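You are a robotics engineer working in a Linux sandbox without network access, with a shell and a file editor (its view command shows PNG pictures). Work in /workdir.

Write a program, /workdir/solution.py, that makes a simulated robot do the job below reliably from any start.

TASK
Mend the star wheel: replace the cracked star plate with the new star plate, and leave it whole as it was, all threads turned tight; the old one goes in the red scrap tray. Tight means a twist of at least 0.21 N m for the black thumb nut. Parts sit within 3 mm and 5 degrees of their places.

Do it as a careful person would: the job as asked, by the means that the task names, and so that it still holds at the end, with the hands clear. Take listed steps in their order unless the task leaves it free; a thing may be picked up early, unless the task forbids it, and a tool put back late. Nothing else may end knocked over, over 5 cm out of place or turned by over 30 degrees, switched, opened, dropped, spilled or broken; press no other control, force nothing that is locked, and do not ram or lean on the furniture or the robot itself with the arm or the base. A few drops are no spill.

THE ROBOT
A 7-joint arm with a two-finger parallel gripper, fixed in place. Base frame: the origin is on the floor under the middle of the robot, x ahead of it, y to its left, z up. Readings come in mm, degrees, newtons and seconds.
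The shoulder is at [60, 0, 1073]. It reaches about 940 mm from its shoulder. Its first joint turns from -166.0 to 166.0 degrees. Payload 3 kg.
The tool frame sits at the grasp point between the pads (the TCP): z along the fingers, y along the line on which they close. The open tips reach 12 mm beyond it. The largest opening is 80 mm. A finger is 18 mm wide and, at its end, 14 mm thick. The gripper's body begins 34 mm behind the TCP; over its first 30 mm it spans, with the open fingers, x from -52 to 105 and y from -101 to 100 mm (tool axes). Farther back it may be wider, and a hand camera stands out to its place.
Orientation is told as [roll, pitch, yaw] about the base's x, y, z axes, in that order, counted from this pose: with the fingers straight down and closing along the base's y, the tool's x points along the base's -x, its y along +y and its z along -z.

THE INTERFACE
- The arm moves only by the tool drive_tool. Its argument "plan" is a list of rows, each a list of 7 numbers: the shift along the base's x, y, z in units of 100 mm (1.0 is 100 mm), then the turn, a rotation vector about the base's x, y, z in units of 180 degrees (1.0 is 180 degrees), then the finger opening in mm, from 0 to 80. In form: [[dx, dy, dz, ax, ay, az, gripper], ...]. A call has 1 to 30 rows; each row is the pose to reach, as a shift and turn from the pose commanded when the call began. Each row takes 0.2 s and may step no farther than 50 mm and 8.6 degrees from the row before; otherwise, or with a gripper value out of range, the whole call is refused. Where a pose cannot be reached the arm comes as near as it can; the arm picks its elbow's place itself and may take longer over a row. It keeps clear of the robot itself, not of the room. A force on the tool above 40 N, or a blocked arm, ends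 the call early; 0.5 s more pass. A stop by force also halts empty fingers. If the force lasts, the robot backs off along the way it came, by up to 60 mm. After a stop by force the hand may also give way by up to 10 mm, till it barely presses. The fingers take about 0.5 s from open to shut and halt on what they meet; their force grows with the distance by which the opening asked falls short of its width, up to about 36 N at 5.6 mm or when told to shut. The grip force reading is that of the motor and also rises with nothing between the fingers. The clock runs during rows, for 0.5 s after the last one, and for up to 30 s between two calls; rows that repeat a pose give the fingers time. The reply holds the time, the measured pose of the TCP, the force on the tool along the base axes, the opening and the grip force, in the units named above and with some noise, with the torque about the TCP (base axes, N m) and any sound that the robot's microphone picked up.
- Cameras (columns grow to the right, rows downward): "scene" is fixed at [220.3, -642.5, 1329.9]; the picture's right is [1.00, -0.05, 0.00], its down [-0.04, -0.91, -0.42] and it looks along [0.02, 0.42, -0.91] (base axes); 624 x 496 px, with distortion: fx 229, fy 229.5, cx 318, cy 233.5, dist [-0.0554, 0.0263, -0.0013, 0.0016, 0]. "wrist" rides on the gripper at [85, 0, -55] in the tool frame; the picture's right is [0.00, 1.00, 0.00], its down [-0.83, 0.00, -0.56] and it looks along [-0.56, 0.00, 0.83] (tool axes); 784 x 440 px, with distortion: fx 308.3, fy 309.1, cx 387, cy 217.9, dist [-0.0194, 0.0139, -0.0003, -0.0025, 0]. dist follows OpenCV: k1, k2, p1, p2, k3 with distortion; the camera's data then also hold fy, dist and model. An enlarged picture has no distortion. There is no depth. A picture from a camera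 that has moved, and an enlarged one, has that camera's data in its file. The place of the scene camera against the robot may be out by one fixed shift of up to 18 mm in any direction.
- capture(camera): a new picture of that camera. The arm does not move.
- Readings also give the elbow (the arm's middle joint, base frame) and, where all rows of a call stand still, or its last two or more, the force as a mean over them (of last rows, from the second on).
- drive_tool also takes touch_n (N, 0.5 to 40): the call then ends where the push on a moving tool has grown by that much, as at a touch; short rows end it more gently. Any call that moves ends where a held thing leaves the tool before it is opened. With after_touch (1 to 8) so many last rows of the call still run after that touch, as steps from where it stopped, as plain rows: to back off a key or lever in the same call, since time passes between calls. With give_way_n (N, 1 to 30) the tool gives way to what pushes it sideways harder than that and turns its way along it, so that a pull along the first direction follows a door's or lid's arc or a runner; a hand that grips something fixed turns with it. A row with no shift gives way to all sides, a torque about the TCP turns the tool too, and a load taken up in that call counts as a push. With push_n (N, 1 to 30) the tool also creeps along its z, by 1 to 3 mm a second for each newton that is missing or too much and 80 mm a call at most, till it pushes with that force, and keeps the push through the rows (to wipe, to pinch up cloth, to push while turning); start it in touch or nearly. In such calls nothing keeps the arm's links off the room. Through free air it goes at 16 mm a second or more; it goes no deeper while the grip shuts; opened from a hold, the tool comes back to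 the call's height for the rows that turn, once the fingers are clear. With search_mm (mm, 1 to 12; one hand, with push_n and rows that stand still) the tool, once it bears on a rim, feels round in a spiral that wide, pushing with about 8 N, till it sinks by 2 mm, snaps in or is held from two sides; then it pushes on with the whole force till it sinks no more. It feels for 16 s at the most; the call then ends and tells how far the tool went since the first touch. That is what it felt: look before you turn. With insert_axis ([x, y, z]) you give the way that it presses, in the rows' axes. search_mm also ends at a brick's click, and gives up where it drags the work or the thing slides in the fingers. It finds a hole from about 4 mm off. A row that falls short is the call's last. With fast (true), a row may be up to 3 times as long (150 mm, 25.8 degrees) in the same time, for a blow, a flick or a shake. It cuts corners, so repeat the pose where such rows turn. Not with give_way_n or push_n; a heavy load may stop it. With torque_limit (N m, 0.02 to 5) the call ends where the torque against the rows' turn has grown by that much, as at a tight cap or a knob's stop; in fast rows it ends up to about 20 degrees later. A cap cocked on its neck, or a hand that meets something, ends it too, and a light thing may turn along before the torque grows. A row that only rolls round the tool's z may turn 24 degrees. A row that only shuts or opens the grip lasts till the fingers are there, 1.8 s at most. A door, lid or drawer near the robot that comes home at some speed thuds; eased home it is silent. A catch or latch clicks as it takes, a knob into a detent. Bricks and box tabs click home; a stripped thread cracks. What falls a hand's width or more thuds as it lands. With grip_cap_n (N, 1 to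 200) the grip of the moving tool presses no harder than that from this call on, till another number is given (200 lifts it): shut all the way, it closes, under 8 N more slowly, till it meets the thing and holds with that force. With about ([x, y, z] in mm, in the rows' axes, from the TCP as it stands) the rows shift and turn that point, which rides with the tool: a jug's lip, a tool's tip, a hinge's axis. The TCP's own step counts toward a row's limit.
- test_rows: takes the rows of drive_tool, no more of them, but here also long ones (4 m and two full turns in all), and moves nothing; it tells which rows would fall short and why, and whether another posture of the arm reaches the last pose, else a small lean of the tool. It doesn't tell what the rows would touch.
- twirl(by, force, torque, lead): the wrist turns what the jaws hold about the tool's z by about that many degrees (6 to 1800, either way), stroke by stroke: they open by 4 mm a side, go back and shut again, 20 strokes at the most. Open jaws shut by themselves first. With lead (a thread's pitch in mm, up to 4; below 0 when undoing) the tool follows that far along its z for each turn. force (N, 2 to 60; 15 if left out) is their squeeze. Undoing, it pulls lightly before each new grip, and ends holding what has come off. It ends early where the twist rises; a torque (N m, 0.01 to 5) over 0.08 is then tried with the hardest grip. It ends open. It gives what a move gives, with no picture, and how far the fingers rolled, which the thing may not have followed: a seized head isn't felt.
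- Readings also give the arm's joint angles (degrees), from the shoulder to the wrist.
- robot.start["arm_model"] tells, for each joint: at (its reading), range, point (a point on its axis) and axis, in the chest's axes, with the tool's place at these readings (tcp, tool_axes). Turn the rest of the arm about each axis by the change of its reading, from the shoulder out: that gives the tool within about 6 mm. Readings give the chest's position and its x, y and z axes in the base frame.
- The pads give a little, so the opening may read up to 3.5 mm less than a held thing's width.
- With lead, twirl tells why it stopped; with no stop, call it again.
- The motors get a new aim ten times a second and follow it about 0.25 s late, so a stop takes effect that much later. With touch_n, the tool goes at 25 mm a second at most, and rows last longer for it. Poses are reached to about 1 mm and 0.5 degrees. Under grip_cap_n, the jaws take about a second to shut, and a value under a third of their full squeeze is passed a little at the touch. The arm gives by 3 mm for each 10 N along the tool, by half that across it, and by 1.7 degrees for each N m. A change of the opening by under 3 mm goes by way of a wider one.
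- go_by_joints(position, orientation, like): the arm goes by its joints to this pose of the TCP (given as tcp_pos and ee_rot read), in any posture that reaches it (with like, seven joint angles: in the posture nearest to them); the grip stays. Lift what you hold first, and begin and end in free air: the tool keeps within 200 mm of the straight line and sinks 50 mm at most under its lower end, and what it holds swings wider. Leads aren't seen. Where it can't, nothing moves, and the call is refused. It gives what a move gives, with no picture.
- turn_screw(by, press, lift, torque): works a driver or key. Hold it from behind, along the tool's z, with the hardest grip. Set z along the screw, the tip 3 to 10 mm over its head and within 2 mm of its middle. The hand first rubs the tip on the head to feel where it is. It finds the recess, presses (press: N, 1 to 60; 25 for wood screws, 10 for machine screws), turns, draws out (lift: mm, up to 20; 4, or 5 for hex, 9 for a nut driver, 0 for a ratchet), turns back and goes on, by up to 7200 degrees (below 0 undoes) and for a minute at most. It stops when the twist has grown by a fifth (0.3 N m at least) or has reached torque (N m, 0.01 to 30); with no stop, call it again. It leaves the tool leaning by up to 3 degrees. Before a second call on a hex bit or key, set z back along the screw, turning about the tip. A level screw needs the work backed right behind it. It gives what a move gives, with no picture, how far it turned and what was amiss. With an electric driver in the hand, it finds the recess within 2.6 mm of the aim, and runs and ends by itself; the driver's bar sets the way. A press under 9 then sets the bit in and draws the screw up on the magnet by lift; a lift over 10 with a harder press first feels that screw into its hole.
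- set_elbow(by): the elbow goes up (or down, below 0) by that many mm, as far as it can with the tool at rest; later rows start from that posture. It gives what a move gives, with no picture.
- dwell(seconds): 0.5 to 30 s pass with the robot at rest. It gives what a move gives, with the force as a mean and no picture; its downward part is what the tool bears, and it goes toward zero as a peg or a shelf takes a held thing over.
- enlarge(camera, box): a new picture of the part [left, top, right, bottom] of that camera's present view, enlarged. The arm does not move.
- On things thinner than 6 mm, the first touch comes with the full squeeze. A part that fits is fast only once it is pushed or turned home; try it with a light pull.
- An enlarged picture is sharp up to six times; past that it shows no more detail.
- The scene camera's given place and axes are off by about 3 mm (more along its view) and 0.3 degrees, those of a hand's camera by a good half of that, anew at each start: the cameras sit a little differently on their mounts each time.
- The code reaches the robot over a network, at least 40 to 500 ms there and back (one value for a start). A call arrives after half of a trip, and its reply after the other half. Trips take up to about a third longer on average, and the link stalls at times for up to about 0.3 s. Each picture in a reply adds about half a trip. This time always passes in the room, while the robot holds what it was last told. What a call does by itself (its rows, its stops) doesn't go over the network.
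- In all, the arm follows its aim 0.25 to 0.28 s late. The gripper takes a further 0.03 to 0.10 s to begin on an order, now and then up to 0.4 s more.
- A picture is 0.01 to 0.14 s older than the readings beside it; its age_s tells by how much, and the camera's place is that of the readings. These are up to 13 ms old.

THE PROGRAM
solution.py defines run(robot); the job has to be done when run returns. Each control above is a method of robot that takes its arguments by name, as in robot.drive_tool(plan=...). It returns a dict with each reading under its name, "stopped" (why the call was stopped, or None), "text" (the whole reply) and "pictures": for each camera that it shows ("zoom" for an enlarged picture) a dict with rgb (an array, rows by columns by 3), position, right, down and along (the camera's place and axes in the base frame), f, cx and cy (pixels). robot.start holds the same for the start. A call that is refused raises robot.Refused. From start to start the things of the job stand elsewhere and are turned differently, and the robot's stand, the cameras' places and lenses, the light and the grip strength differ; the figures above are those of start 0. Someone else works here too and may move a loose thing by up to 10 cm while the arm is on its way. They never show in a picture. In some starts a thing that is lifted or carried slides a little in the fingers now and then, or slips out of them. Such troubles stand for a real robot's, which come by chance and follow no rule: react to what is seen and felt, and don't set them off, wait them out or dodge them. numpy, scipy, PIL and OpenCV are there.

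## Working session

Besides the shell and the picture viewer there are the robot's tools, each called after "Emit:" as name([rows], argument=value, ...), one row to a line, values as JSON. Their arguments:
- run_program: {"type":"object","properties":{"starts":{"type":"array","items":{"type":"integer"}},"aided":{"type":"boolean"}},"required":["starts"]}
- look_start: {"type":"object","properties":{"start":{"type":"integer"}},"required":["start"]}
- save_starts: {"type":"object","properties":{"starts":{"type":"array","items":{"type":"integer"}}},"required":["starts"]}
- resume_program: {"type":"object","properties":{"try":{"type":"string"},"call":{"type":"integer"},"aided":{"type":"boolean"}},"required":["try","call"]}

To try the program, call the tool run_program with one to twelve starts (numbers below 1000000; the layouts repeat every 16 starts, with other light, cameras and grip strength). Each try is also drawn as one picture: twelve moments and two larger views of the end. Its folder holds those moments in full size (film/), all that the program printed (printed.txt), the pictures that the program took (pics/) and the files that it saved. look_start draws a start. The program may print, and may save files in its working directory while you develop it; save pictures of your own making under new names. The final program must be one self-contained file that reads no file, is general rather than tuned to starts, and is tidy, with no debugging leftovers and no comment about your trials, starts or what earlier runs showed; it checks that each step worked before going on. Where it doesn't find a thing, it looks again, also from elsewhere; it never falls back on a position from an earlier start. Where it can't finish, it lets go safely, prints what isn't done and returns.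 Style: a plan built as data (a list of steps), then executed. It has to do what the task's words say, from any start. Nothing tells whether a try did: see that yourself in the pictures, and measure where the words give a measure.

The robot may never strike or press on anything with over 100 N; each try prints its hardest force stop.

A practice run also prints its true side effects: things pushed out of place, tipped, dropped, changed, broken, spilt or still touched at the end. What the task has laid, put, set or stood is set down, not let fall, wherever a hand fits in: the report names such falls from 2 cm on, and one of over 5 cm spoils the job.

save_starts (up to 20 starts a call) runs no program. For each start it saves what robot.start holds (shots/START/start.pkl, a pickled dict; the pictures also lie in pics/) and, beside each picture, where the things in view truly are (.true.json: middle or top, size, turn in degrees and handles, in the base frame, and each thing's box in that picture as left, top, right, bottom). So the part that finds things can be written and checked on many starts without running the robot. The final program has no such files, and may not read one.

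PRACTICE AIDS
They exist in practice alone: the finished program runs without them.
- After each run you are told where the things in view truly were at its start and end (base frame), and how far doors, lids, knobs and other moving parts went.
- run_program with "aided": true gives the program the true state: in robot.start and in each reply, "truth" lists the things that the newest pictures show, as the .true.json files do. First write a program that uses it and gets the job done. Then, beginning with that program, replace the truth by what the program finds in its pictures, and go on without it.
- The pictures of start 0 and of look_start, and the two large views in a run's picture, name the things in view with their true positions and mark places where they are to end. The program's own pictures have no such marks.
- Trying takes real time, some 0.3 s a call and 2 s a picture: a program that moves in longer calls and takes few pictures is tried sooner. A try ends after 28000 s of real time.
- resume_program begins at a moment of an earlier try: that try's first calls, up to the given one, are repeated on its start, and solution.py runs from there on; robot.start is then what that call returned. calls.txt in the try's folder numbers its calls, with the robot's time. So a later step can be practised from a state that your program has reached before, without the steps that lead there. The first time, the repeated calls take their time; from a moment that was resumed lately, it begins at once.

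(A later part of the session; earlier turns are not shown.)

```bash
cd /workdir; cat src/a_vision.py
```

```text
"""Mend the star wheel: strip it, scrap the cracked plate, and build it up again on the new one.

Lengths are in mm, angles in degrees and forces in newtons, all in the base frame.
"""
from contextlib import suppress
from dataclasses import dataclass
from functools import lru_cache
from itertools import islice, product

import cv2
import numpy as np
from scipy import fft
from scipy.spatial import KDTree
from scipy.spatial.transform import Rotation as Rot

# ---------------------------------------------------------------- geometry

UP = np.array([0.0, 0.0, 1.0])


def unit(v):
    return v / np.linalg.norm(v, axis=-1, keepdims=True)


def about_z(degrees):
    return Rot.from_euler("z", degrees, degrees=True)


def about_y(degrees):
    return Rot.from_euler("y", degrees, degrees=True)


def heading(degrees):
    a = np.radians(degrees)
    return np.stack([np.cos(a), np.sin(a), 0 * a], -1)


def bearing(v):
    return np.degrees(np.arctan2(v[1], v[0]))


def wrap(degrees, period=360):
    return (degrees + period / 2) % period - period / 2


def apart(a, b):
    """Distance as seen from above."""
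    return np.linalg.norm((np.asarray(a) - b)[..., :2], axis=-1)


def at_height(p, z):
    return np.array([p[0], p[1], z], float)


def square_grid(half, step):
    span = np.arange(-int(half / step), int(half / step) + 1) * step
    return np.stack(np.meshgrid(span, span, [0.0]), -1)[:, :, 0]


class Pose:
    """A place and a turn. A part's origin is the middle of its top face."""

    def __init__(self, p=(0, 0, 0), R=None):
        self.p = np.array(p, float)
        self.R = Rot.identity() if R is None else R

    def __mul__(self, other):
        return Pose(self.apply(other.p), self.R * other.R)

    def apply(self, points):
        return np.asarray(points, float) @ self.R.as_matrix().T + self.p

    def inv(self):
        return Pose(-self.R.inv().apply(self.p), self.R.inv())

    def raised(self, by):
        return Pose(self.p + by * UP, self.R)

    def backed(self, by):
        """Shifted along its own z; for the hand, that is away from what it points at."""
        return Pose(self.apply(by * UP), self.R)

    def nudged(self, d):
        """Shifted by d[:3] and turned about its own origin by the rotation vector d[3:]."""
        return Pose(self.p + d[:3], Rot.from_rotvec(d[3:], degrees=True) * self.R)

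    @property
    def yaw(self):
        return bearing(self.R.apply([1, 0, 0]))

    @property
    def tilt(self):
        return np.degrees(np.arccos(np.clip(self.R.apply(UP)[2], -1, 1)))


def level(p, yaw):
    return Pose(p, about_z(yaw))


# ---------------------------------------------------------------- the parts' shapes

STUDS = 37.0 * heading(np.array([0, 120, 240]))


def circle(centre, radius, spacing):
    """Points on a level circle, and the ways from its centre to them."""
    outward = heading(np.linspace(0, 360, max(24, int(2 * np.pi * radius / spacing)), endpoint=False))
    return centre + radius * outward, outward


def stamp(points, normals, step, size):
    """The spectrum of an outline on a grid, with its normals at doubled angle."""
    cells, image = np.round(points / step).astype(int) % size, np.zeros((size, size), np.complex64)
    np.add.at(image, (cells[:, 1], cells[:, 0]), (normals[:, 0] + 1j * normals[:, 1]) ** 2 / len(normals))
    return fft.fft2(image).conj()


class StarPlate:
    """A disc with six pockets in its rim, three holes for the studs and one for the hub."""
    radius, height, period = 86.0, 10.0, 120

    def __init__(self, pocket):
        self.cuts = [(centre, pocket) for centre in 78.2 * heading(np.arange(30, 360, 60))]
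        self.cuts += [(stud, 4.75) for stud in STUDS] + [(np.zeros(3), 15.75)]
        rims = [(circle(0, self.radius, 2.0), 1)] + [(circle(*cut, 2.0), -1) for cut in self.cuts]
        points = np.vstack([points for (points, _), _ in rims])
        normals = np.vstack([sign * outward for (_, outward), sign in rims])
        real = self.solid(points - 0.5 * normals)
        self.points, self.normals = points[real], normals[real]
        self.face = self.points - 5 * self.normals

    def solid(self, p):
        return (apart(p, 0) < self.radius) & np.all([apart(p, centre) > radius for centre, radius in self.cuts], 0)

    def edges(self, eye):
        """Points and directions of the edges that an eye, given in the part's frame, sees from above."""
        along = np.cross(UP, self.normals)
        foot = self.points - self.height * UP
        sight = eye - foot
        shown = (unit(sight) * self.normals).sum(1) > 0.15
        shares = np.array([0.05, 0.15, 0.3, 0.65, 1.0])[:, None, None]
        shown &= ~self.solid(foot + shares * sight * self.height / np.maximum(sight[:, 2:], 1e-3)).any(0)
        return np.vstack([self.points, foot[shown]]), np.vstack([along, along[shown]])

    @lru_cache(maxsize=8)
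    def stamps(self, step, size):
        """Yaws, and for each the stamp of the top outline."""
        yaws = np.arange(0, self.period / 2, 5.0)
        return yaws, np.array([stamp(about_z(yaw).apply(self.points), about_z(yaw).apply(self.normals), step, size)
                               for yaw in yaws])


class Turned:
    """A bored stack of cylinders, each a radius with the depths of its ends under the top face."""
    period = 30

    def __init__(self, cylinders, bore, bevel):
        self.cylinders = cylinders
        self.radius, self.height = cylinders[0][0], cylinders[-1][2]
        rings = [(bore, 0), (bore, self.height), (self.radius - bevel, 0)]
        rings += [(radius, foot - bevel) for radius, _, foot in cylinders]
        circles = [circle(-depth * UP, radius, 1.0) for radius, depth in rings]
        self.points = np.vstack([points for points, _ in circles])
        self.along = np.cross(UP, np.vstack([outward for _, outward in circles]))
        self.face = circle(0, (bore + self.radius) / 2, 2.0)[0]

    def solid(self, p):
        return np.any([(apart(p, 0) < radius - 0.1) & (-p[..., 2] > top + 0.1) & (-p[..., 2] < foot - 0.1)
                       for radius, top, foot in self.cylinders], 0)

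    def edges(self, eye):
        """Points and directions of the edges that an eye, given in the part's frame, sees."""
        points, along = [self.points], [self.along]
        for radius, top, foot in self.cylinders:
            for side in (-1, 1) if apart(eye, 0) > 1.5 * radius else ():
                angle = bearing(eye) + side * np.degrees(np.arccos(radius / apart(eye, 0)))
                points.append(radius * heading(angle) - np.arange(top + 1, foot)[:, None] * UP)
                along.append(np.tile(UP, (len(points[-1]), 1)))
        points, along = np.vstack(points), np.vstack(along)
        shown = ~self.solid(points + np.array([1, 2, 4, 8, 16])[:, None, None] * unit(eye - points)).any(0)
        return points[shown], along[shown]


def middle(shape, pose):
    return pose.apply(-shape.height / 2 * UP)


def lying(shape, centre, yaw, tilt):
    """A turned part's pose with its middle at centre, toppled by tilt with its foot toward the yaw's heading."""
    return Pose(centre, about_z(yaw) * about_y(-tilt)) * Pose(shape.height / 2 * UP)


WHITE_PLATE = StarPlate(19.5)
GREEN_PLATE = StarPlate(24.5)
THUMB_NUT = Turned([(13.6, 0, 10), (7.7, 10, 16)], bore=4.5, bevel=0.0)
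TUBE = Turned([(9.0, 0, 40)], bore=4.7, bevel=0.3)
TRAY_HALF, TRAY_HEIGHT, TRAY_FLOOR = 110.0, 28.0, 4.0
TRAY_RIM = np.array([TRAY_HALF * heading(a) + run * heading(a + 90)
                     for a in range(0, 360, 90) for run in np.linspace(-TRAY_HALF, TRAY_HALF, 45)])


# ---------------------------------------------------------------- seeing

BOX = np.array([80.0, 80.0, 56.0])    # the space that one sweep searches


class View:
    """A picture with its camera. A hand camera is placed by the hand's pose and its mount."""

    def __init__(self, picture, hand=None, mount=None, hidden=()):
        self.rgb = cv2.GaussianBlur(picture["rgb"].astype(np.float32), (0, 0), 0.6)
        self.focal = np.array([picture["f"], picture.get("fy") or picture["f"]])
        self.centre = np.array([picture["cx"], picture["cy"]])
        self.dist = np.zeros(5) if picture.get("dist") is None else np.array(picture["dist"], float)
        self.hand = hand
        self.pose = self.given_pose(picture) if hand is None else hand * mount
        self.usable = np.zeros(self.rgb.shape[:2], np.uint8)
        self.usable[4:-4, 4:-4] = 1
        for corners in hidden:
            cv2.fillConvexPoly(self.usable, cv2.convexHull(self.project(corners).astype(np.int32)), 0)

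    @staticmethod
    def given_pose(picture):
        axes = np.array([picture[k] for k in ("right", "down", "along")], float)
        return Pose(picture["position"], Rot.from_matrix(axes.T))

    def project(self, points):
        q = self.pose.inv().apply(points)
        depth = np.maximum(q[..., 2], 1e-3)
        x, y = np.clip(q[..., 0] / depth, -3, 3), np.clip(q[..., 1] / depth, -3, 3)
        k1, k2, p1, p2, k3 = self.dist
        r2 = np.minimum(x * x + y * y, 4)
        g = 1 + r2 * (k1 + r2 * (k2 + r2 * k3))
        bent = [x * g + 2 * p1 * x * y + p2 * (r2 + 2 * x * x), y * g + p1 * (r2 + 2 * y * y) + 2 * p2 * x * y]
        return np.stack(bent, -1) * self.focal + self.centre

    def sample(self, pixels, image=None, how=cv2.INTER_LINEAR):
        grid = np.asarray(pixels, np.float32).reshape(-1, pixels.shape[-2], 2)
        found = cv2.remap(self.rgb if image is None else image, grid, None, how, borderMode=cv2.BORDER_REPLICATE)
        return found.reshape(pixels.shape[:-1] + found.shape[2:])

    def shows(self, pixels):
        return self.sample(pixels, self.usable, cv2.INTER_NEAREST) > 0

    def colour(self, points):
        """The median colour at those of the points that show."""
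        pixels = self.project(points)
        shown = self.shows(pixels)
        return np.median(self.sample(pixels)[shown], 0) + 1 if shown.any() else np.full(3, np.nan)

    def edge_map(self, grid, crisp=False):
        """The edges on a grid of points, as complex numbers at doubled angle; crisp leaves out shadow and shine."""
        pixels = self.project(grid)
        image, floor = np.log(self.sample(pixels) + 12), 0.02
        if crisp:
            image, floor = image - cv2.GaussianBlur(image, (0, 0), 1.2), 0.006
        slope = (cv2.Sobel(image, cv2.CV_32F, 1, 0) + 1j * cv2.Sobel(image, cv2.CV_32F, 0, 1)) / 8
        shown = cv2.erode(self.shows(pixels).astype(np.uint8), np.ones((3, 3), np.uint8))
        return shown * (slope ** 2).mean(2) / ((np.abs(slope) ** 2).mean(2) + floor ** 2)


def match(view, shape, plane, reach, step, count):
    """Scores and poses in a plane, within reach of its origin, where a plate's top outline lies on edges."""
    grid = square_grid(reach + shape.radius + 2 * step, step)
    size = fft.next_fast_len(len(grid))
    yaws, stamps = shape.stamps(step, size)
    scores = fft.ifft2(fft.fft2(view.edge_map(plane.apply(grid)), (size, size)) * stamps).real
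    scores = scores[:, :len(grid), :len(grid)]
    best = scores.max(0) * (apart(grid, 0) <= reach)
    found = []
    for _ in range(count):
        row, column = np.unravel_index(best.argmax(), best.shape)
        if best[row, column] < 0.15:
            break
        yaw = yaws[scores[:, row, column].argmax()]
        found.append((float(best[row, column]), plane * level(grid[row, column], yaw)))
        best[apart(grid, grid[row, column]) < shape.radius] = 0
    return found


def sweep(views, shape, lies, centre, count, step=1.5):
    """Poses in a box round centre where a turned part, in one of its lies (yaw, tilt), best meets edges."""
    grid, rises = square_grid(BOX[0] / 2 + 30, step), np.arange(2 - BOX[2] / 2, BOX[2] / 2, 4.0)
    size = fft.next_fast_len(len(grid))
    poses = [lying(shape, centre, *lie) for lie in lies]
    spectrum = 0
    for view in views:
        eye, stamps = view.pose.p, []
        for pose in poses:
            points, along = shape.edges(pose.inv().apply(eye))
            rays = pose.apply(np.array([points, points + 0.1 * along])) - eye
            flat, ahead = eye - centre + rays * (centre[2] - eye[2]) / rays[..., 2:]
            stamps.append(stamp(flat, np.cross(UP, unit(ahead - flat + 1e-9)), step, size))
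        maps = np.array([view.edge_map(grid + centre + rise * UP, crisp=True) for rise in rises], np.complex64)
        spectrum = spectrum + fft.fft2(maps, (size, size))[:, None] * np.array(stamps) / len(views)
    scores = fft.ifft2(spectrum).real[..., :len(grid), :len(grid)] * (np.abs(grid).max(2) <= BOX[0] / 2 + step)
    found = []
    for _ in range(count):
        rise, lie, row, column = np.unravel_index(scores.argmax(), scores.shape)
        found.append(Pose(grid[row, column] + rises[rise] * UP) * poses[lie])
        scores[rise, lie][apart(grid, grid[row, column]) < 4] = 0
        scores[:, lie] *= 0.9    # gives the other lies their turn
    return found


def trace(view, shape, pose, reach):
    """For the part's edge points: the nearest clear edge in the picture, within reach pixels."""
    points, directions = shape.edges(pose.inv().apply(view.pose.p))
    pixels = view.project(pose.apply(points))
    keep = view.shows(pixels)
    if keep.sum() < 10:
        return None
    points, pixels = points[keep], pixels[keep]
    along = unit(view.project(pose.apply(points + 0.1 * directions[keep])) - pixels + 1e-9)
    across = along[:, ::-1] * [1, -1]
    steps = np.arange(-reach - 1.5, reach + 1.51, 0.5)
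    lines = pixels[:, None] + steps[:, None] * across[:, None]
    colour = sum(view.sample(lines + s * along[:, None], how=cv2.INTER_CUBIC) for s in (-1, 0, 1)) / 3
    rise = np.linalg.norm(colour[:, 2:] - colour[:, :-2], axis=2)
    mid, left, right = rise[:, 1:-1], rise[:, :-2], rise[:, 2:]
    floor = 1.5 + 0.015 * colour.mean((1, 2))[:, None]
    peak = (mid >= left) & (mid > right) & (mid > floor)
    merit = peak * np.sqrt(mid) * np.exp(-0.5 * (steps[2:-2] / (0.6 * reach)) ** 2)
    i, k = np.arange(len(points)), merit.argmax(1)
    bend = np.minimum(left[i, k] - 2 * mid[i, k] + right[i, k], -1e-6)
    offset = steps[2:-2][k] + np.clip(0.25 * (left[i, k] - right[i, k]) / bend, -0.5, 0.5)
    weight = (merit[i, k] > 0) * np.minimum(1, mid[i, k] / (4 * floor[:, 0]))
    return points, pixels + offset[:, None] * across, across, weight


def fit(views, shape, start, slack, reaches=(8, 5, 3, 2, 2), mount=None):
    """Fit a part's pose to the edges in the views; with a mount, fit the hand camera's mount too.

    slack tells how far x, y, z and the turns about them may be off (0 keeps one fixed).
    Gives the pose, the share of the edge points in view that lie on an edge, and the mount.
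    """
    slack = np.r_[slack, [] if mount is None else [2.5, 2.5, 2.5, 0.4, 0.4, 0.4]]
    live = np.flatnonzero(slack)
    prior = 1 / slack[live] ** 2
    x = np.zeros(len(slack))

    def misses(x):
        pose = start.nudged(x[:6])
        if mount is not None:
            for view in views:
                view.pose = view.hand * mount.nudged(x[6:])
        return np.concatenate([((v.project(pose.apply(p)) - goal) * n).sum(1) for v, (p, goal, n, _) in traced])

    for reach in reaches:
        traced = [(v, t) for v in views if (t := trace(v, shape, start.nudged(x[:6]), reach))]
        if not traced:
            return start, 0.0, mount
        strength = np.concatenate([t[3] for _, t in traced])
        miss = misses(x)
        slope = np.stack([(misses(x + 0.01 * np.eye(len(x))[j]) - miss) / 0.01 for j in live], 1)
        step = np.zeros(len(live))
        for width in np.geomspace(reach, max(0.5, reach / 5), 5):
            weighted = slope.T * strength / (1 + ((miss + slope @ step) / width) ** 2) ** 2
            step = -np.linalg.solve(weighted @ slope + np.diag(prior), weighted @ miss + prior * x[live])
        x[live] += step
        share = np.mean((np.abs(misses(x)) < 1.0) & (strength > 0))
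    return start.nudged(x[:6]), float(share), None if mount is None else mount.nudged(x[6:])
```

```bash
cd /workdir; ls runs/027_start2; cut -c1-220 runs/027_start2/log.txt | head -150
```

```text
calls.txt
film
film.png
log.txt
pics
printed.txt
solution.py
== survey
  [25 42s] wheel [562.2 562.1 835.3] r[ 0.   0.  45.1] mount [-86.6  -1.   56.3] r[107.7 108.   33.4] share 0.86
  [25 42s] done; cpu 1.3 new[16, 270, -67] spacer[37, 0, -9] white[0, 0, 1] nut[37, 0, 17] nut[-19, 33, 17] nut[-19, -32, 17] cracked[0, 0, -49] tray[-5, -270, -67] leaflet[340, 127, 170]
== locate_tray
  [28 47s] tray [  -4.9 -271.5  -68. ] r[0.  0.  0.9] in view 0.98 | true tray[-5, -270, -67]
  [31 53s] tray [  -4.9 -271.5  -68. ] r[0.  0.  0.9] in view 1.00 | true tray[-5, -270, -67]
  [31 53s] done; cpu 1.6 new[16, 270, -67] white[0, 0, 1] nut[37, 0, 17] nut[-19, 33, 17] nut[-19, -32, 17] cracked[0, 0, -49] tray[-5, -270, -67]
== locate new plate
  [34 59s] candidates new plate ['[ 14.5 270.5 -68.2] r[-0.   0.1 12. ]']
  [37 64s] confirm new plate OK 0.97 [ 15.6 270.  -68. ] r[-0.  0. 12.] off [1.1 0.4 0.2] | true new[16, 270, -67]
  [37 64s] done; cpu 0.5 new[16, 270, -67] spacer[37, 0, -9] spacer[-19, 33, -9] white[0, 0, 1] nut[37, 0, 17] nut[-19, 33, 17] nut[-19, -32, 17] cracked[0, 0, -49] leaflet[340, 127, 170]
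== lay_aside nut 1
  [40 70s] berth white plate [-150.  145.  -96.]
  [40 70s] berth nut 1 [-133.  -70.  -96.]
  [43 74s] confirm nut 1 OK 0.76 [36.8  0.1 16. ] r[0. 0. 0.] off [-0.2 -0.1  0. ] | true nut[37, 0, 17] nut[-19, 33, 17] nut[-19, -32, 17]
  [47 79s] confirm nut 1 OK 0.79 [36.6  0.  16. ] r[ 0.  0. -0.] off [-0.3 -0.3  0. ] | true nut[37, 0, 17] nut[-19, 33, 17] nut[-19, -32, 17]
  [52 154s] twirl at [36.6 -0.2 18.7] r[  -0.7   -0.3 -160.1] F [0.8, 0.1, 0.2] T [0.03, 0.02, 0.01] w 42.1 -920.0  
  [53 229s] twirl at [36.8  0.1 21.7] r[  -0.2   -0.3 -159.4] F [0.2, -0.7, -0.7] T [-0.02, 0.0, -0.03] w 42.1 -900.0  
  [54 247s] twirl at [37.4 -0.2 27.9] r[   0.1   -0.3 -159.3] F [0.8, -0.5, -0.3] T [-0.02, 0.04, 0.0] w 27.3 -180.0 it has come off its thread and is still held 
  [54 247s] hold nut 1 w 27.3 [0.  0.  1.5] r[0. 0. 0.]
  [57 250s] regard [-0.5  0.1  0.8] r[0. 0. 0.] share 0.63/0.63 was [0.  0.  1.5] r[0. 0. 0.] w 27.2
  [58 253s] FUMBLE nut 1False [25.  -7.4 71.2] r[   0.    -0.2 -174.5]
PRINT lay aside nut 1: (dropped on purpose)
  [64 269s] unwind [30.8, 56.9, 31.0, 57.2, -27.2, 72.1, -172.7] [39.9, -6.9, 7.4, 118.3, 1.0, 68.4, -0.6]
  [73 281s] examine nut 1 close [25. -7. 63.] top share 0.53 [] | true [([-24.3, -4.1, -38.3], 166), ([-18.5, 32.7, 8.7], 0), ([-18.7, -32.4, 8.7], 0)]
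  [82 297s] examine nut 1 far [ 25.  -7. -96.] top share 0.96 [([206.9, -24.5, -41.4], 47, -179), ([208.6, 73.2, -46.8], 47, -161), ([227.4, -38.8, -51.5], 47, 169)] | true [([-24.3, -4.1, -38.3], 166), ([-18.5, 32.7, 8.
  [91 331s] examine nut 1 close [207. -24. -41.] top share 0.50 [] | true [([-24.3, -4.1, -38.3], 166), ([-18.5, 32.7, 8.7], 0), ([-18.7, -32.4, 8.7], 0)]
  [100 344s] examine nut 1 close [209.  73. -47.] top share 0.47 [] | true [([-24.3, -4.1, -38.3], 166), ([-18.5, 32.7, 8.7], 0), ([-18.7, -32.4, 8.7], 0)]
  [109 358s] examine nut 1 close [227. -39. -51.] top share 0.55 [] | true [([-24.3, -4.1, -38.3], 166), ([-18.5, 32.7, 8.7], 0), ([-18.7, -32.4, 8.7], 0)]
  [118 372s] examine nut 1 far [ 20.  -0. -96.] top share 0.95 [([217.8, 80.6, -56.0], 47, -157), ([210.9, 90.4, -50.5], 47, -159), ([205.2, 99.0, -46.5], 47, 172)] | true [([-24.3, -4.1, -38.3], 166), ([-18.5, 32.7, 8.7
  [127 404s] examine nut 1 close [218.  81. -56.] top share 0.48 [] | true [([-24.3, -4.1, -38.3], 166), ([-18.5, 32.7, 8.7], 0), ([-18.7, -32.4, 8.7], 0)]
  [136 419s] examine nut 1 close [211.  90. -50.] top share 0.59 [] | true [([-24.3, -4.1, -38.3], 166), ([-18.5, 32.7, 8.7], 0), ([-18.7, -32.4, 8.7], 0)]
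  [145 432s] examine nut 1 close [205.  99. -47.] top share 0.59 [] | true [([-24.3, -4.1, -38.3], 166), ([-18.5, 32.7, 8.7], 0), ([-18.7, -32.4, 8.7], 0)]
  [154 448s] examine nut 1 far [-150.    0.  -96.] top share 0.91 [([-127.1, -227.7, -60.7], 47, 174), ([-91.3, 226.7, -48.7], 47, -170), ([-71.1, 28.6, -45.7], 47, -21)] | true [([-24.3, -4.1, -38.3], 166), ([-18.5, 32.
  [163 486s] examine nut 1 close [-127. -228.  -61.] top share 0.50 [] | true [([-24.3, -4.1, -38.3], 166), ([-18.5, 32.7, 8.7], 0), ([-18.7, -32.4, 8.7], 0)]
  [172 500s] examine nut 1 close [-91. 227. -49.] top share 0.44 [] | true [([-24.3, -4.1, -38.3], 166), ([-18.5, 32.7, 8.7], 0), ([-18.7, -32.4, 8.7], 0)]
  [181 515s] examine nut 1 close [-71.  29. -46.] top share 0.94 [] | true [([-24.3, -4.1, -38.3], 166), ([-18.5, 32.7, 8.7], 0), ([-18.7, -32.4, 8.7], 0)]
  [190 532s] examine nut 1 far [  20. -210.  -96.] top share 0.92 [([-106.9, -181.9, -93.1], 90, -180), ([-117.2, -179.5, -86.1], 90, -3), ([-6.3, -368.7, -69.4], 47, 91)] | true [([-24.3, -4.1, -38.3], 166), ([-18.5, 32
  [199 560s] examine nut 1 close [-107. -182.  -93.] top share 0.49 [] | true [([-24.3, -4.1, -38.3], 166), ([-18.5, 32.7, 8.7], 0), ([-18.7, -32.4, 8.7], 0)]
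  [208 573s] examine nut 1 close [-117. -179.  -86.] top share 0.49 [] | true [([-24.3, -4.1, -38.3], 166), ([-18.5, 32.7, 8.7], 0), ([-18.7, -32.4, 8.7], 0)]
  [217 589s] examine nut 1 close [  -6. -369.  -69.] top share 0.53 [] | true [([-24.3, -4.1, -38.3], 166), ([-18.5, 32.7, 8.7], 0), ([-18.7, -32.4, 8.7], 0)]
  [226 605s] examine nut 1 far [ 20. 210. -96.] top share 0.92 [([246.0, 168.3, -52.9], 47, 156), ([210.4, 268.0, -67.4], 47, 169), ([234.4, 278.0, -90.9], 47, 175)] | true [([-24.3, -4.1, -38.3], 166), ([-18.5, 32.7, 8.
  [235 635s] examine nut 1 close [246. 168. -53.] top share 0.75 [([257.4, 119.3, -61.0], 47, -120)] | true [([-24.3, -4.1, -38.3], 166), ([-18.5, 32.7, 8.7], 0), ([-18.7, -32.4, 8.7], 0)]
  [241 652s] spot [-186.  144.  -96.]
  [241 652s] seize [254.  121.4 -52.6] r[ -0.   -0.  -30.4] tilt 0 span 26 clear 68.8
PRINT lay aside nut 1: the hand did not get to its place
  [245 661s] unwind [64.2, 67.1, 7.3, 26.3, -6.5, 86.7, 37.2] not needed
  [254 673s] examine nut 1 close [257. 119. -61.] top share 0.59 [] | true [([-24.3, -4.1, -38.3], 166), ([-18.5, 32.7, 8.7], 0), ([-18.7, -32.4, 8.7], 0)]
  [263 688s] examine nut 1 far [260. 124. -96.] top share 0.92 [([249.4, 153.4, -87.5], 47, 178), ([259.5, 183.6, -59.2], 47, 160), ([268.7, -63.1, -93.4], 47, -170)] | true [([-24.3, -4.1, -38.3], 166), ([-18.5, 32.7, 8
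  [272 714s] examine nut 1 close [249. 153. -88.] top share 0.74 [([260.7, 117.7, -60.7], 47, -119)] | true [([-24.3, -4.1, -38.3], 166), ([-18.5, 32.7, 8.7], 0), ([-18.7, -32.4, 8.7], 0)]
  [278 730s] spot [-183.  147.  -96.]
  [278 730s] seize [260.7 117.7 -52.3] r[ -0.   -0.  -28.8] tilt 0 span 26 clear 71.5
PRINT lay aside nut 1: the hand did not get to its place
  [282 739s] unwind [64.6, 68.0, 7.1, 24.1, -6.7, 87.7, 36.3] not needed
  [291 751s] examine nut 1 close [261. 118. -61.] top share 0.63 [] | true [([-24.3, -4.1, -38.3], 166), ([-18.5, 32.7, 8.7], 0), ([-18.7, -32.4, 8.7], 0)]
  [300 765s] examine nut 1 far [264. 123. -96.] top share 0.93 [([259.0, 171.7, -63.7], 47, 158), ([244.1, 155.3, -83.2], 47, -179), ([264.0, 182.6, -64.6], 47, 160)] | true [([-24.3, -4.1, -38.3], 166), ([-18.5, 32.7, 8
  [309 793s] examine nut 1 close [259. 172. -64.] top share 0.74 [([263.0, 118.6, -63.3], 47, -120)] | true [([-24.3, -4.1, -38.3], 166), ([-18.5, 32.7, 8.7], 0), ([-18.7, -32.4, 8.7], 0)]
  [315 808s] spot [-183.  147.  -96.]
  [315 808s] seize [261.  115.1 -54.9] r[ 0.   0.  59.9] tilt 0 span 27 clear 74.2
PRINT lay aside nut 1: the hand did not get to its place
  [319 817s] unwind [63.4, 66.0, 10.0, 28.0, -9.2, 86.2, -6.0] not needed
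  [328 829s] examine nut 1 close [263. 119. -63.] top share 0.63 [] | true [([-24.3, -4.1, -38.3], 166), ([-18.5, 32.7, 8.7], 0), ([-18.7, -32.4, 8.7], 0)]
  [337 843s] examine nut 1 far [266. 124. -96.] top share 0.89 [([193.6, 252.5, -44.5], 47, -178), ([236.9, 150.3, -75.8], 47, -179), ([207.1, 138.6, -44.5], 47, -176)] | true [([-24.3, -4.1, -38.3], 166), ([-18.5, 32.7,
  [346 872s] examine nut 1 close [194. 253. -44.] top share 0.62 [] | true [([-24.3, -4.1, -38.3], 166), ([-18.5, 32.7, 8.7], 0), ([-18.7, -32.4, 8.7], 0)]
  [355 885s] examine nut 1 close [237. 150. -76.] top share 0.75 [([262.5, 118.9, -62.9], 47, -118)] | true [([-24.3, -4.1, -38.3], 166), ([-18.5, 32.7, 8.7], 0), ([-18.7, -32.4, 8.7], 0)]
  [361 901s] spot [-186.  150.  -96.]
  [361 901s] seize [266.1 117.  -54.5] r[ -0.   -0.  -28.3] tilt 0 span 26 clear 75.5
PRINT lay aside nut 1: the hand did not get to its place
  [365 909s] unwind [63.1, 66.2, 11.2, 27.7, -10.2, 86.5, 36.7] not needed
  [374 921s] examine nut 1 close [263. 119. -63.] top share 0.63 [] | true [([-24.3, -4.1, -38.3], 166), ([-18.5, 32.7, 8.7], 0), ([-18.7, -32.4, 8.7], 0)]
  [383 935s] examine nut 1 far [265. 124. -96.] top share 0.89 [([188.3, 259.5, -39.3], 47, -178), ([263.0, 178.3, -64.5], 47, 160), ([233.4, 147.8, -71.1], 47, -179)] | true [([-24.3, -4.1, -38.3], 166), ([-18.5, 32.7, 
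  [392 963s] examine nut 1 close [188. 259. -39.] top share 0.62 [] | true [([-24.3, -4.1, -38.3], 166), ([-18.5, 32.7, 8.7], 0), ([-18.7, -32.4, 8.7], 0)]
  [401 977s] examine nut 1 close [263. 178. -64.] top share 0.69 [] | true [([-24.3, -4.1, -38.3], 166), ([-18.5, 32.7, 8.7], 0), ([-18.7, -32.4, 8.7], 0)]
  [410 991s] examine nut 1 close [233. 148. -71.] top share 0.79 [([259.7, 117.8, -60.2], 47, -119)] | true [([-24.3, -4.1, -38.3], 166), ([-18.5, 32.7, 8.7], 0), ([-18.7, -32.4, 8.7], 0)]
  [416 1006s] spot [-183.  147.  -96.]
  [416 1006s] seize [261.6 121.3 -51.8] r[ 0.  0. 61.] tilt 0 span 27 clear 76.2
PRINT lay aside nut 1: the hand did not get to its place
  [418 1012s] done; cpu 211.4 new[16, 270, -67] spacer[-19, 33, -9] white[0, 0, 1] nut[-24, -4, -30]tilt166 nut[-19, 33, 17] nut[-19, -32, 17] cracked[0, 0, -49]
== put_down
  [420 1016s] done; cpu 0.0 new[16, 270, -67] spacer[-19, 33, -9] white[0, 0, 1] nut[-24, -4, -30]tilt166 nut[-19, 33, 17] nut[-19, -32, 17] cracked[0, 0, -49]
PRINT Not done: lay aside nut 1; lay aside nut 2; lay aside nut 3; lay aside white plate; lay aside spacer 1; lay aside spacer 2; lay aside spacer 3; scrap cracked plate; mount new plate; mount spacer 1; mount spacer 2; 
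```

```bash
cd /workdir; cut -c1-250 runs/027_start3/log.txt | grep -v twirl | head -120
```

```text
== survey
  [25 31s] wheel [562.2 562.1 835.5] r[ 0.   0.  44.9] mount [-85.8  -0.2  56.1] r[107.7 107.8  33.4] share 0.85
  [25 31s] done; cpu 0.9 new[15, 270, -68] spacer[37, 0, -10] white[0, 0, 0] nut[37, 0, 16] nut[-19, 33, 16] nut[-19, -32, 16] cracked[0, 0, -50] tray[-4, -270, -68] leaflet[314, 210, 170]
== locate_tray
  [28 34s] tray [  -1.8 -269.4  -68. ] r[ 0.   0.  -0.9] in view 0.99 | true tray[-4, -270, -68]
  [31 39s] tray [  -1.8 -269.4  -68. ] r[ 0.   0.  -0.9] in view 1.00 | true tray[-4, -270, -68]
  [31 39s] done; cpu 1.4 new[15, 270, -68] white[0, 0, 0] nut[37, 0, 16] nut[-19, 33, 16] nut[-19, -32, 16] cracked[0, 0, -50] tray[-4, -270, -68]
== locate new plate
  [34 43s] candidates new plate ['[ 15.3 271.4 -67.7] r[ 0.1 -0.  12. ]']
  [37 47s] confirm new plate OK 0.96 [ 15.2 270.1 -68.1] r[ 0.1 -0.1 12. ] off [ 0.9 -1.  -0.4] | true new[15, 270, -68]
  [37 47s] done; cpu 0.7 new[15, 270, -68] spacer[37, 0, -10] spacer[-19, 33, -10] white[0, 0, 0] nut[37, 0, 16] nut[-19, 33, 16] nut[-19, -32, 16] cracked[0, 0, -50] leaflet[314, 210, 170]
== lay_aside nut 1
  [40 51s] berth white plate [-153.  141.  -96.]
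  [40 51s] berth nut 1 [-150.   -9.  -96.]
  [43 54s] confirm nut 1 OK 0.77 [36.6 -0.  16. ] r[0. 0. 0.] off [-0.3 -0.3  0. ] | true nut[37, 0, 16] nut[-19, 33, 16] nut[-19, -32, 16]
  [47 57s] confirm nut 1 OK 0.82 [36.5 -0.2 16. ] r[0. 0. 0.] off [-0.3 -0.5  0. ] | true nut[37, 0, 16] nut[-19, 33, 16] nut[-19, -32, 16]
  [52 216s] hold nut 1 w 27.2 [-0.   0.   1.5] r[0. 0. 0.]
  [55 219s] regard [-2.2 -0.1  4.6] r[0. 0. 0.] share 0.58/0.61 was [-0.   0.   1.5] r[0. 0. 0.] w 27.0
  [58 226s] regard [-0.6 -0.2  2.9] r[0. 0. 0.] share 0.66/0.66 was [-2.2 -0.1  4.6] r[0. 0. 0.] w 27.0
  [61 228s] regard [-0.4 -0.3  2.7] r[0. 0. 0.] share 0.74/0.74 was [-0.6 -0.2  2.9] r[0. 0. 0.] w 27.0
  [64 234s] drive_tool at [-150.    -8.4  -81.8] r[ 0.1 -0.1  0.2] F [0.1, 0.1, 0.5] T [-0.01, 0.02, 0.01] w 27.0  stopped in row 9: TOUCH 
  [64 234s] down: dz 0.8 part at [-150.3   -8.7  -79.2] r[ 0.1 -0.1  0.2]
  [70 241s] confirm nut 1 OK 0.88 [-149.    -8.2  -80. ] r[0.  0.  0.2] off [0.6 1.2 0. ] | true nut[-149, -9, -80] nut[-19, 33, 16] nut[-19, -32, 16]
  [70 241s] done; cpu 0.7 new[15, 270, -68] spacer[37, 0, -10] spacer[-19, 33, -10] spacer[-19, -32, -10] white[0, 0, 0] nut[-149, -9, -80] nut[-19, 33, 16] nut[-19, -32, 16] cracked[0, 0, -50] tray[-4, -270, -68]
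== lay_aside nut 2
  [73 244s] berth nut 2 [-124.  -85.  -96.]
  [76 247s] confirm nut 2 OK 0.76 [-18.9  31.7  16. ] r[0. 0. 0.] off [-0.  -0.5  0. ] | true nut[-149, -9, -80] nut[-19, 33, 16] nut[-19, -32, 16]
  [80 250s] confirm nut 2 OK 0.77 [-19.2  31.9  16. ] r[0. 0. 0.] off [-0.4 -0.6  0. ] | true nut[-149, -9, -80] nut[-19, 33, 16] nut[-19, -32, 16]
  [85 410s] hold nut 2 w 27.2 [-0.  -0.   1.5] r[0. 0. 0.]
  [88 412s] regard [-0.6 -0.2  1.2] r[0. 0. 0.] share 0.60/0.63 was [-0.  -0.   1.5] r[0. 0. 0.] w 26.7
  [89 416s] FUMBLE nut 2False [-69.  -31.7  72. ] r[ -0.8   0.  125.6]
  [90 417s] drive_tool at [-69.1 -31.3  70.8] r[ -0.8   0.  125.3] F [0.9, -0.2, 1.0] T [0.03, 0.01, 0.04] w 44.0   ['heard: thud']
PRINT lay aside nut 2: (dropped on purpose)
  [95 428s] unwind [18.8, 36.1, 32.6, 94.2, -22.9, 55.8, -110.9] [42.3, -6.8, 3.4, 118.3, 0.6, 68.6, -0.5]
  [104 436s] examine nut 2 close [-69. -32.  64.] top share 0.94 [([-99.1, -61.2, -87.1], 180, -45)] | true [([-148.6, -8.6, -87.5], 0), ([-99.1, -60.9, -87.5], 180), ([-18.5, -32.5, 8.5], 0)]
  [110 449s] spot [-194.  136.  -96.]
  [110 449s] seize [-102.9  -62.3  -78.6] r[  2.  -14.9  15. ] tilt 15 span 27 clear 7.3
  [116 462s] hold nut 2 w 26.3 [ -0.5  -0.5 -16.8] r[ -83.2 -144.1   11.2]
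  [123 481s] drive_tool at [-192.9  131.4  -78.6] r[ 14.1 -10.1 107. ] F [0.2, -0.2, 0.4] T [-0.02, -0.01, 0.02] w 26.3  stopped in row 8: TOUCH 
  [123 481s] down: dz 0.9 part at [-193.6  135.2  -95. ] r[  72.7 -164.5    0.6]
  [137 498s] examine nut 2 close [-194.  135.  -87.] top share 0.90 [([-202.3, 133.5, -87.1], 180, -45)] | true [([-148.6, -8.6, -87.5], 0), ([-201.8, 133.5, -87.5], 180), ([-18.5, -32.5, 8.5], 0)]
  [137 498s] seize [-202.3  133.5  -78.5] r[ 28.1 -20.5 104.9] tilt 30 span 27 clear 2.2
  [146 518s] hold nut 2 w 26.3 [ -8.6  -0.  -14.9] r[   0.  -150.     0.2]
  [150 529s] drive_tool at [-193.6  135.9  -79.5] r[-48.5  35.   99.2] F [-0.1, 0.5, 1.2] T [-0.04, 0.01, 0.0] w 26.3  stopped in row 8: TOUCH 
  [150 529s] down: dz 0.6 part at [-188.4  119.7  -82. ] r[ 89.  -65.1  77.6]
  [153 535s] unwind [91.6, 29.8, -15.4, 109.2, -46.8, 67.0, -46.4] not needed
  [164 549s] examine nut 2 close [-191.  127.  -81.] top share 0.81 [([-194.2, 128.4, -81.1], 90, 107)] | true [([-148.6, -8.6, -87.5], 0), ([-194.0, 128.6, -81.5], 90), ([-18.5, -32.5, 8.5], 0)]
  [164 549s] seize [-192.3  122.2  -78.5] r[ 28.  -20.6 104.6] tilt 30 span 27 clear 2.2
  [173 568s] hold nut 2 w 26.8 [-2.6 -0.2 -1.6] r[  0.4 -60.    0.3]
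  [177 580s] drive_tool at [-194.3  135.9  -80. ] r[-48.3  35.4  99.6] F [-0.1, 0.1, 0.7] T [-0.01, 0.03, 0.02] w 26.8  stopped in row 9: TOUCH 
  [177 580s] down: dz 0.1 part at [-193.2  133.3  -79. ] r[  8.1  -4.9 107.8]
  [182 592s] unwind [127.9, 45.8, -56.9, 111.9, -16.0, 54.6, -65.9] [66.9, -6.9, -2.1, 118.5, -0.2, 68.2, 0.0]
  [191 600s] examine nut 2 close [-194.  134.  -87.] top share 0.91 [([-195.2, 136.6, -88.2], 0, -45)] | true [([-148.6, -8.6, -87.5], 0), ([-194.8, 136.3, -87.5], 0), ([-18.5, -32.5, 8.5], 0)]
  [195 606s] confirm nut 2 OK 0.80 [-195.1  136.6  -80.2] r[0. 0. 0.] off [0.1 0.  0. ] | true nut[-149, -9, -80] nut[-195, 136, -80] nut[-19, -32, 16]
  [200 612s] hold nut 2 w 26.4 [ 0.1 -0.   1. ] r[0. 0. 0.]
  [203 616s] regard [-0.6 -0.2  2.1] r[0. 0. 0.] share 0.70/0.70 was [ 0.1 -0.   1. ] r[0. 0. 0.] w 26.4
  [205 618s] regard [-0.5 -0.2  2. ] r[0. 0. 0.] share 0.67/0.67 was [-0.6 -0.2  2.1] r[0. 0. 0.] w 26.4
  [208 621s] regard [-0.6 -0.3  2. ] r[0. 0. 0.] share 0.73/0.73 was [-0.5 -0.2  2. ] r[0. 0. 0.] w 26.4
  [214 629s] drive_tool at [-124.   -84.7  -81. ] r[ 0.3  0.1 30. ] F [-0.2, -0.9, 0.1] T [0.02, -0.02, -0.03] w 26.4  stopped in row 7: TOUCH 
  [214 629s] down: dz 1.0 part at [-124.5  -85.3  -79. ] r[ 0.3  0.1 30. ]
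  [220 636s] confirm nut 2 OK 0.92 [-123.9  -84.2  -80. ] r[ 0.  0. 30.] off [-0.3  1.2  0. ] | true nut[-149, -9, -80] nut[-124, -84, -80] nut[-19, -32, 16]
  [220 636s] done; cpu 9.4 new[15, 270, -68] spacer[-19, -32, -10] white[0, 0, 0] nut[-149, -9, -80] nut[-124, -84, -80] nut[-19, -32, 16] cracked[0, 0, -50] tray[-4, -270, -68]
== lay_aside nut 3
  [223 639s] berth nut 3 [-189.  -65.  -96.]
  [226 643s] confirm nut 3 OK 0.81 [-18.9 -32.3  16. ] r[0. 0. 0.] off [-0.1 -0.5  0. ] | true nut[-149, -9, -80] nut[-124, -84, -80] nut[-19, -32, 16]
  [230 646s] confirm nut 3 OK 0.79 [-19.1 -32.4  16. ] r[0. 0. 0.] off [-0.2 -0.7  0. ] | true nut[-149, -9, -80] nut[-124, -84, -80] nut[-19, -32, 16]
  [237 808s] hold nut 3 w 27.3 [0.  0.  1.5] r[0. 0. 0.]
  [240 810s] regard [-1.8 -0.2  1.6] r[0. 0. 0.] share 0.65/0.74 was [0.  0.  1.5] r[0. 0. 0.] w 27.1
  [241 812s] FUMBLE nut 3False [-30.6 -34.4  71.5] r[  -0.4   -0.2 -165.4]
  [242 813s] drive_tool at [-32.2 -35.   70. ] r[  -0.4   -0.2 -165.4] F [-0.3, -0.7, 0.6] T [0.0, 0.01, -0.03] w 44.0   ['heard: thud']
PRINT lay aside nut 3: (dropped on purpose)
  [247 826s] unwind [14.8, 47.5, 42.7, 81.0, -33.8, 64.9, -176.8] [40.9, -6.8, 4.5, 118.4, 0.6, 68.5, -0.3]
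  [256 835s] examine nut 3 close [-31. -34.  63.] top share 0.49 [] | true [([-155.7, -4.3, -87.5], 0), ([-123.8, -84.2, -87.5], 0), ([-216.4, -133.1, -81.5], 90)]
  [265 848s] examine nut 3 far [-31. -34. -96.] top share 0.94 [([93.2, -177.5, -68.0], 47, -178), ([79.8, -199.9, -52.1], 47, 180), ([80.3, -181.4, -52.7], 47, 180)] | true [([-155.7, -4.3, -87.5], 0), ([-123.8, -84.2, -87.5], 0), ([-216.4, -133.1, 
  [274 875s] examine nut 3 close [  93. -178.  -68.] top share 0.67 [] | true [([-155.7, -4.3, -87.5], 0), ([-123.8, -84.2, -87.5], 0), ([-216.4, -133.1, -81.5], 90)]
  [283 885s] examine nut 3 close [  80. -200.  -52.] top share 0.71 [] | true [([-155.7, -4.3, -87.5], 0), ([-123.8, -84.2, -87.5], 0), ([-216.4, -133.1, -81.5], 90)]
  [292 895s] examine nut 3 close [  80. -181.  -53.] top share 0.64 [] | true [([-155.7, -4.3, -87.5], 0), ([-123.8, -84.2, -87.5], 0), ([-216.4, -133.1, -81.5], 90)]
  [301 905s] examine nut 3 far [ 20.   0. -96.] top share 0.92 [([252.7, -7.2, -74.9], 90, -86), ([225.3, 69.6, -81.2], 47, 178), ([104.7, -195.3, -84.3], 47, 178)] | true [([-155.7, -4.3, -87.5], 0), ([-123.8, -84.2, -87.5], 0), ([-216.4, -133.1, -8
  [310 935s] examine nut 3 close [253.  -7. -75.] top share 0.52 [] | true [([-155.7, -4.3, -87.5], 0), ([-123.8, -84.2, -87.5], 0), ([-216.4, -133.1, -81.5], 90)]
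  [319 944s] examine nut 3 close [225.  70. -81.] top share 0.48 [] | true [([-155.7, -4.3, -87.5], 0), ([-123.8, -84.2, -87.5], 0), ([-216.4, -133.1, -81.5], 90)]
  [328 954s] examine nut 3 close [ 105. -195.  -84.] top share 0.71 [] | true [([-155.7, -4.3, -87.5], 0), ([-123.8, -84.2, -87.5], 0), ([-216.4, -133.1, -81.5], 90)]
  [337 964s] examine nut 3 far [-150.    0.  -96.] top share 0.95 [([-215.6, -133.4, -82.0], 90, 12), ([-92.7, 0.3, -2.8], 47, 180), ([-69.7, 0.4, -41.6], 47, -178)] | true [([-155.7, -4.3, -87.5], 0), ([-123.8, -84.2, -87.5], 0), ([-216.4, -133.1, -
  [346 994s] examine nut 3 close [-216. -133.  -82.] top share 0.95 [([-215.9, -133.2, -81.6], 90, 12)] | true [([-155.7, -4.3, -87.5], 0), ([-123.8, -84.2, -87.5], 0), ([-216.4, -133.1, -81.5], 90)]
  [352 1005s] spot [-194.  136.  -96.]
  [352 1005s] seize [-215.9 -133.2  -75. ] r[ 0.   0.  11.7] tilt 0 span 27 clear 41.9
  [357 1018s] hold nut 3 w 26.4 [-8.1 -0.5 -6.6] r[ -0.1 -90.2   0.1]
  [364 1036s] drive_tool at [-194.   135.   -74.9] r[  0.1  -0.3 108. ] F [0.4, 0.7, 0.2] T [-0.04, 0.0, 0.03] w 26.4  stopped in row 8: TOUCH 
  [364 1036s] down: dz 0.9 part at [-191.   127.4  -81.5] r[ 82.6 -60.3  82.3]
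  [376 1051s] examine nut 3 close [-193.  135.  -81.] top share 0.83 [([-193.8, 135.1, -82.5], 90, 107)] | true [([-155.7, -4.3, -87.5], 0), ([-123.8, -84.2, -87.5], 0), ([-193.3, 134.9, -81.5], 90)]
  [376 1051s] seize [-191.9  128.9  -78.5] r[ 27.9 -20.7 104.3] tilt 30 span 27 clear 2.2
  [382 1068s] hold nut 3 w 26.4 [-3.4  0.3 -2.6] r[ -0.3 -60.   -0.2]
  [386 1080s] drive_tool at [-193.4  135.8  -80. ] r[-48.4  35.6  98.5] F [-0.3, 0.1, -0.5] T [-0.01, 0.0, -0.02] w 26.4  stopped in row 9: TOUCH 
  [386 1080s] down: dz 0.2 part at [-192.5  131.8  -78.9] r[  6.9  -5.9 106.8]
  [389 1086s] unwind [98.3, 31.2, -23.1, 109.0, -42.7, 65.5, -48.4] not needed
  [400 1101s] examine nut 3 close [-193.  133.  -87.] top share 0.92 [([-193.5, 134.2, -87.9], 0, -45)] | true [([-155.7, -4.3, -87.5], 0), ([-123.8, -84.2, -87.5], 0), ([-192.6, 134.2, -87.5], 0)]
  [404 1108s] confirm nut 3 OK 0.79 [-193.7  134.1  -79.9] r[0. 0. 0.] off [-0.1 -0.2  0. ] | true nut[-156, -4, -80] nut[-124, -84, -80] nut[-193, 134, -80]
  [410 1115s] hold nut 3 w 27.2 [0.3 0.  0.9] r[0. 0. 0.]
  [413 1119s] regard [-0.2 -0.2  1.3] r[0. 0. 0.] share 0.68/0.69 was [0.3 0.  0.9] r[0. 0. 0.] w 27.2
  [415 1121s] regard [ 0.  -0.3  1.2] r[0. 0. 0.] share 0.68/0.69 was [-0.2 -0.2  1.3] r[0. 0. 0.] w 27.2
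  [418 1124s] regard [-0.2 -0.2  1.4] r[0. 0. 0.] share 0.67/0.68 was [ 0.  -0.3  1.2] r[0. 0. 0.] w 27.2
  [421 1130s] drive_tool at [-189.2  -64.9  -81. ] r[-0.1 -0.2 -0.3] F [0.4, 0.3, 1.0] T [-0.02, -0.01, 0.03] w 27.2  stopped in row 8: TOUCH 
  [421 1130s] down: dz 0.3 part at [-189.4  -65.1  -79.7] r[-0.1 -0.2 -0.3]
  [427 1136s] confirm nut 3 OK 0.88 [-188.7  -65.   -80. ] r[ 0.   0.  -0.3] off [0.4 0.6 0. ] | true nut[-156, -4, -80] nut[-124, -84, -80] nut[-189, -64, -80]
  [427 1136s] done; cpu 83.0 new[15, 270, -68] spacer[37, 0, -10] spacer[-19, -32, -10] white[0, 0, 0] nut[-156, -4, -80] nut[-124, -84, -80] nut[-189, -64, -80] cracked[0, 0, -50] tray[-4, -270, -68]
== lay_aside white plate
PRINT lay aside white plate: the bench has no room for it
  [434 1146s] unwind [77.2, 5.2, -28.6, 115.7, 3.1, 59.9, 2.1] [49.7, -6.8, -0.4, 118.3, 0.1, 68.4, -0.1]
PRINT lay aside white plate: the bench has no room for it
  [439 1151s] unwind [48.8, 4.8, 0.6, 115.8, -0.2, 59.6, 4.5] not needed
PRINT lay aside white plate: the bench has no room for it
  [444 1157s] unwind [48.5, 4.7, 0.9, 115.7, -0.2, 59.7, 5.0] not needed
PRINT lay aside white plate: the bench has no room for it
  [449 1162s] unwind [48.0, 4.5, 1.2, 116.2, 0.0, 58.9, 4.2] not needed
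PRINT lay aside white plate: the bench has no room for it
  [454 1167s] unwind [47.7, 4.8, 1.6, 115.6, -0.3, 60.0, 4.4] not needed
PRINT lay aside white plate: the bench has no room for it
  [457 1169s] done; cpu 0.3 new[15, 270, -68] spacer[37, 0, -10] spacer[-19, 33, -10] spacer[-19, -32, -10] white[0, 0, 0] nut[-156, -4, -80] nut[-124, -84, -80] nut[-189, -64, -80] cracked[0, 0, -50] tray[-4, -270, -68]
== put_down
  [459 1172s] done; cpu 0.0 new[15, 270, -68] spacer[37, 0, -10] spacer[-19, 33, -10] spacer[-19, -32, -10] white[0, 0, 0] nut[-156, -4, -80] nut[-124, -84, -80] nut[-189, -64, -80] cracked[0, 0, -50] tray[-4, -270, -68]
PRINT Not done: lay aside white plate; lay aside spacer 1; lay aside spacer 2; lay aside spacer 3; scrap cracked plate; mount new plate; mount spacer 1; mount spacer 2; mount spacer 3; mount white plate; mount nut 1; mount nut 2; mount nut 3; tighten
```

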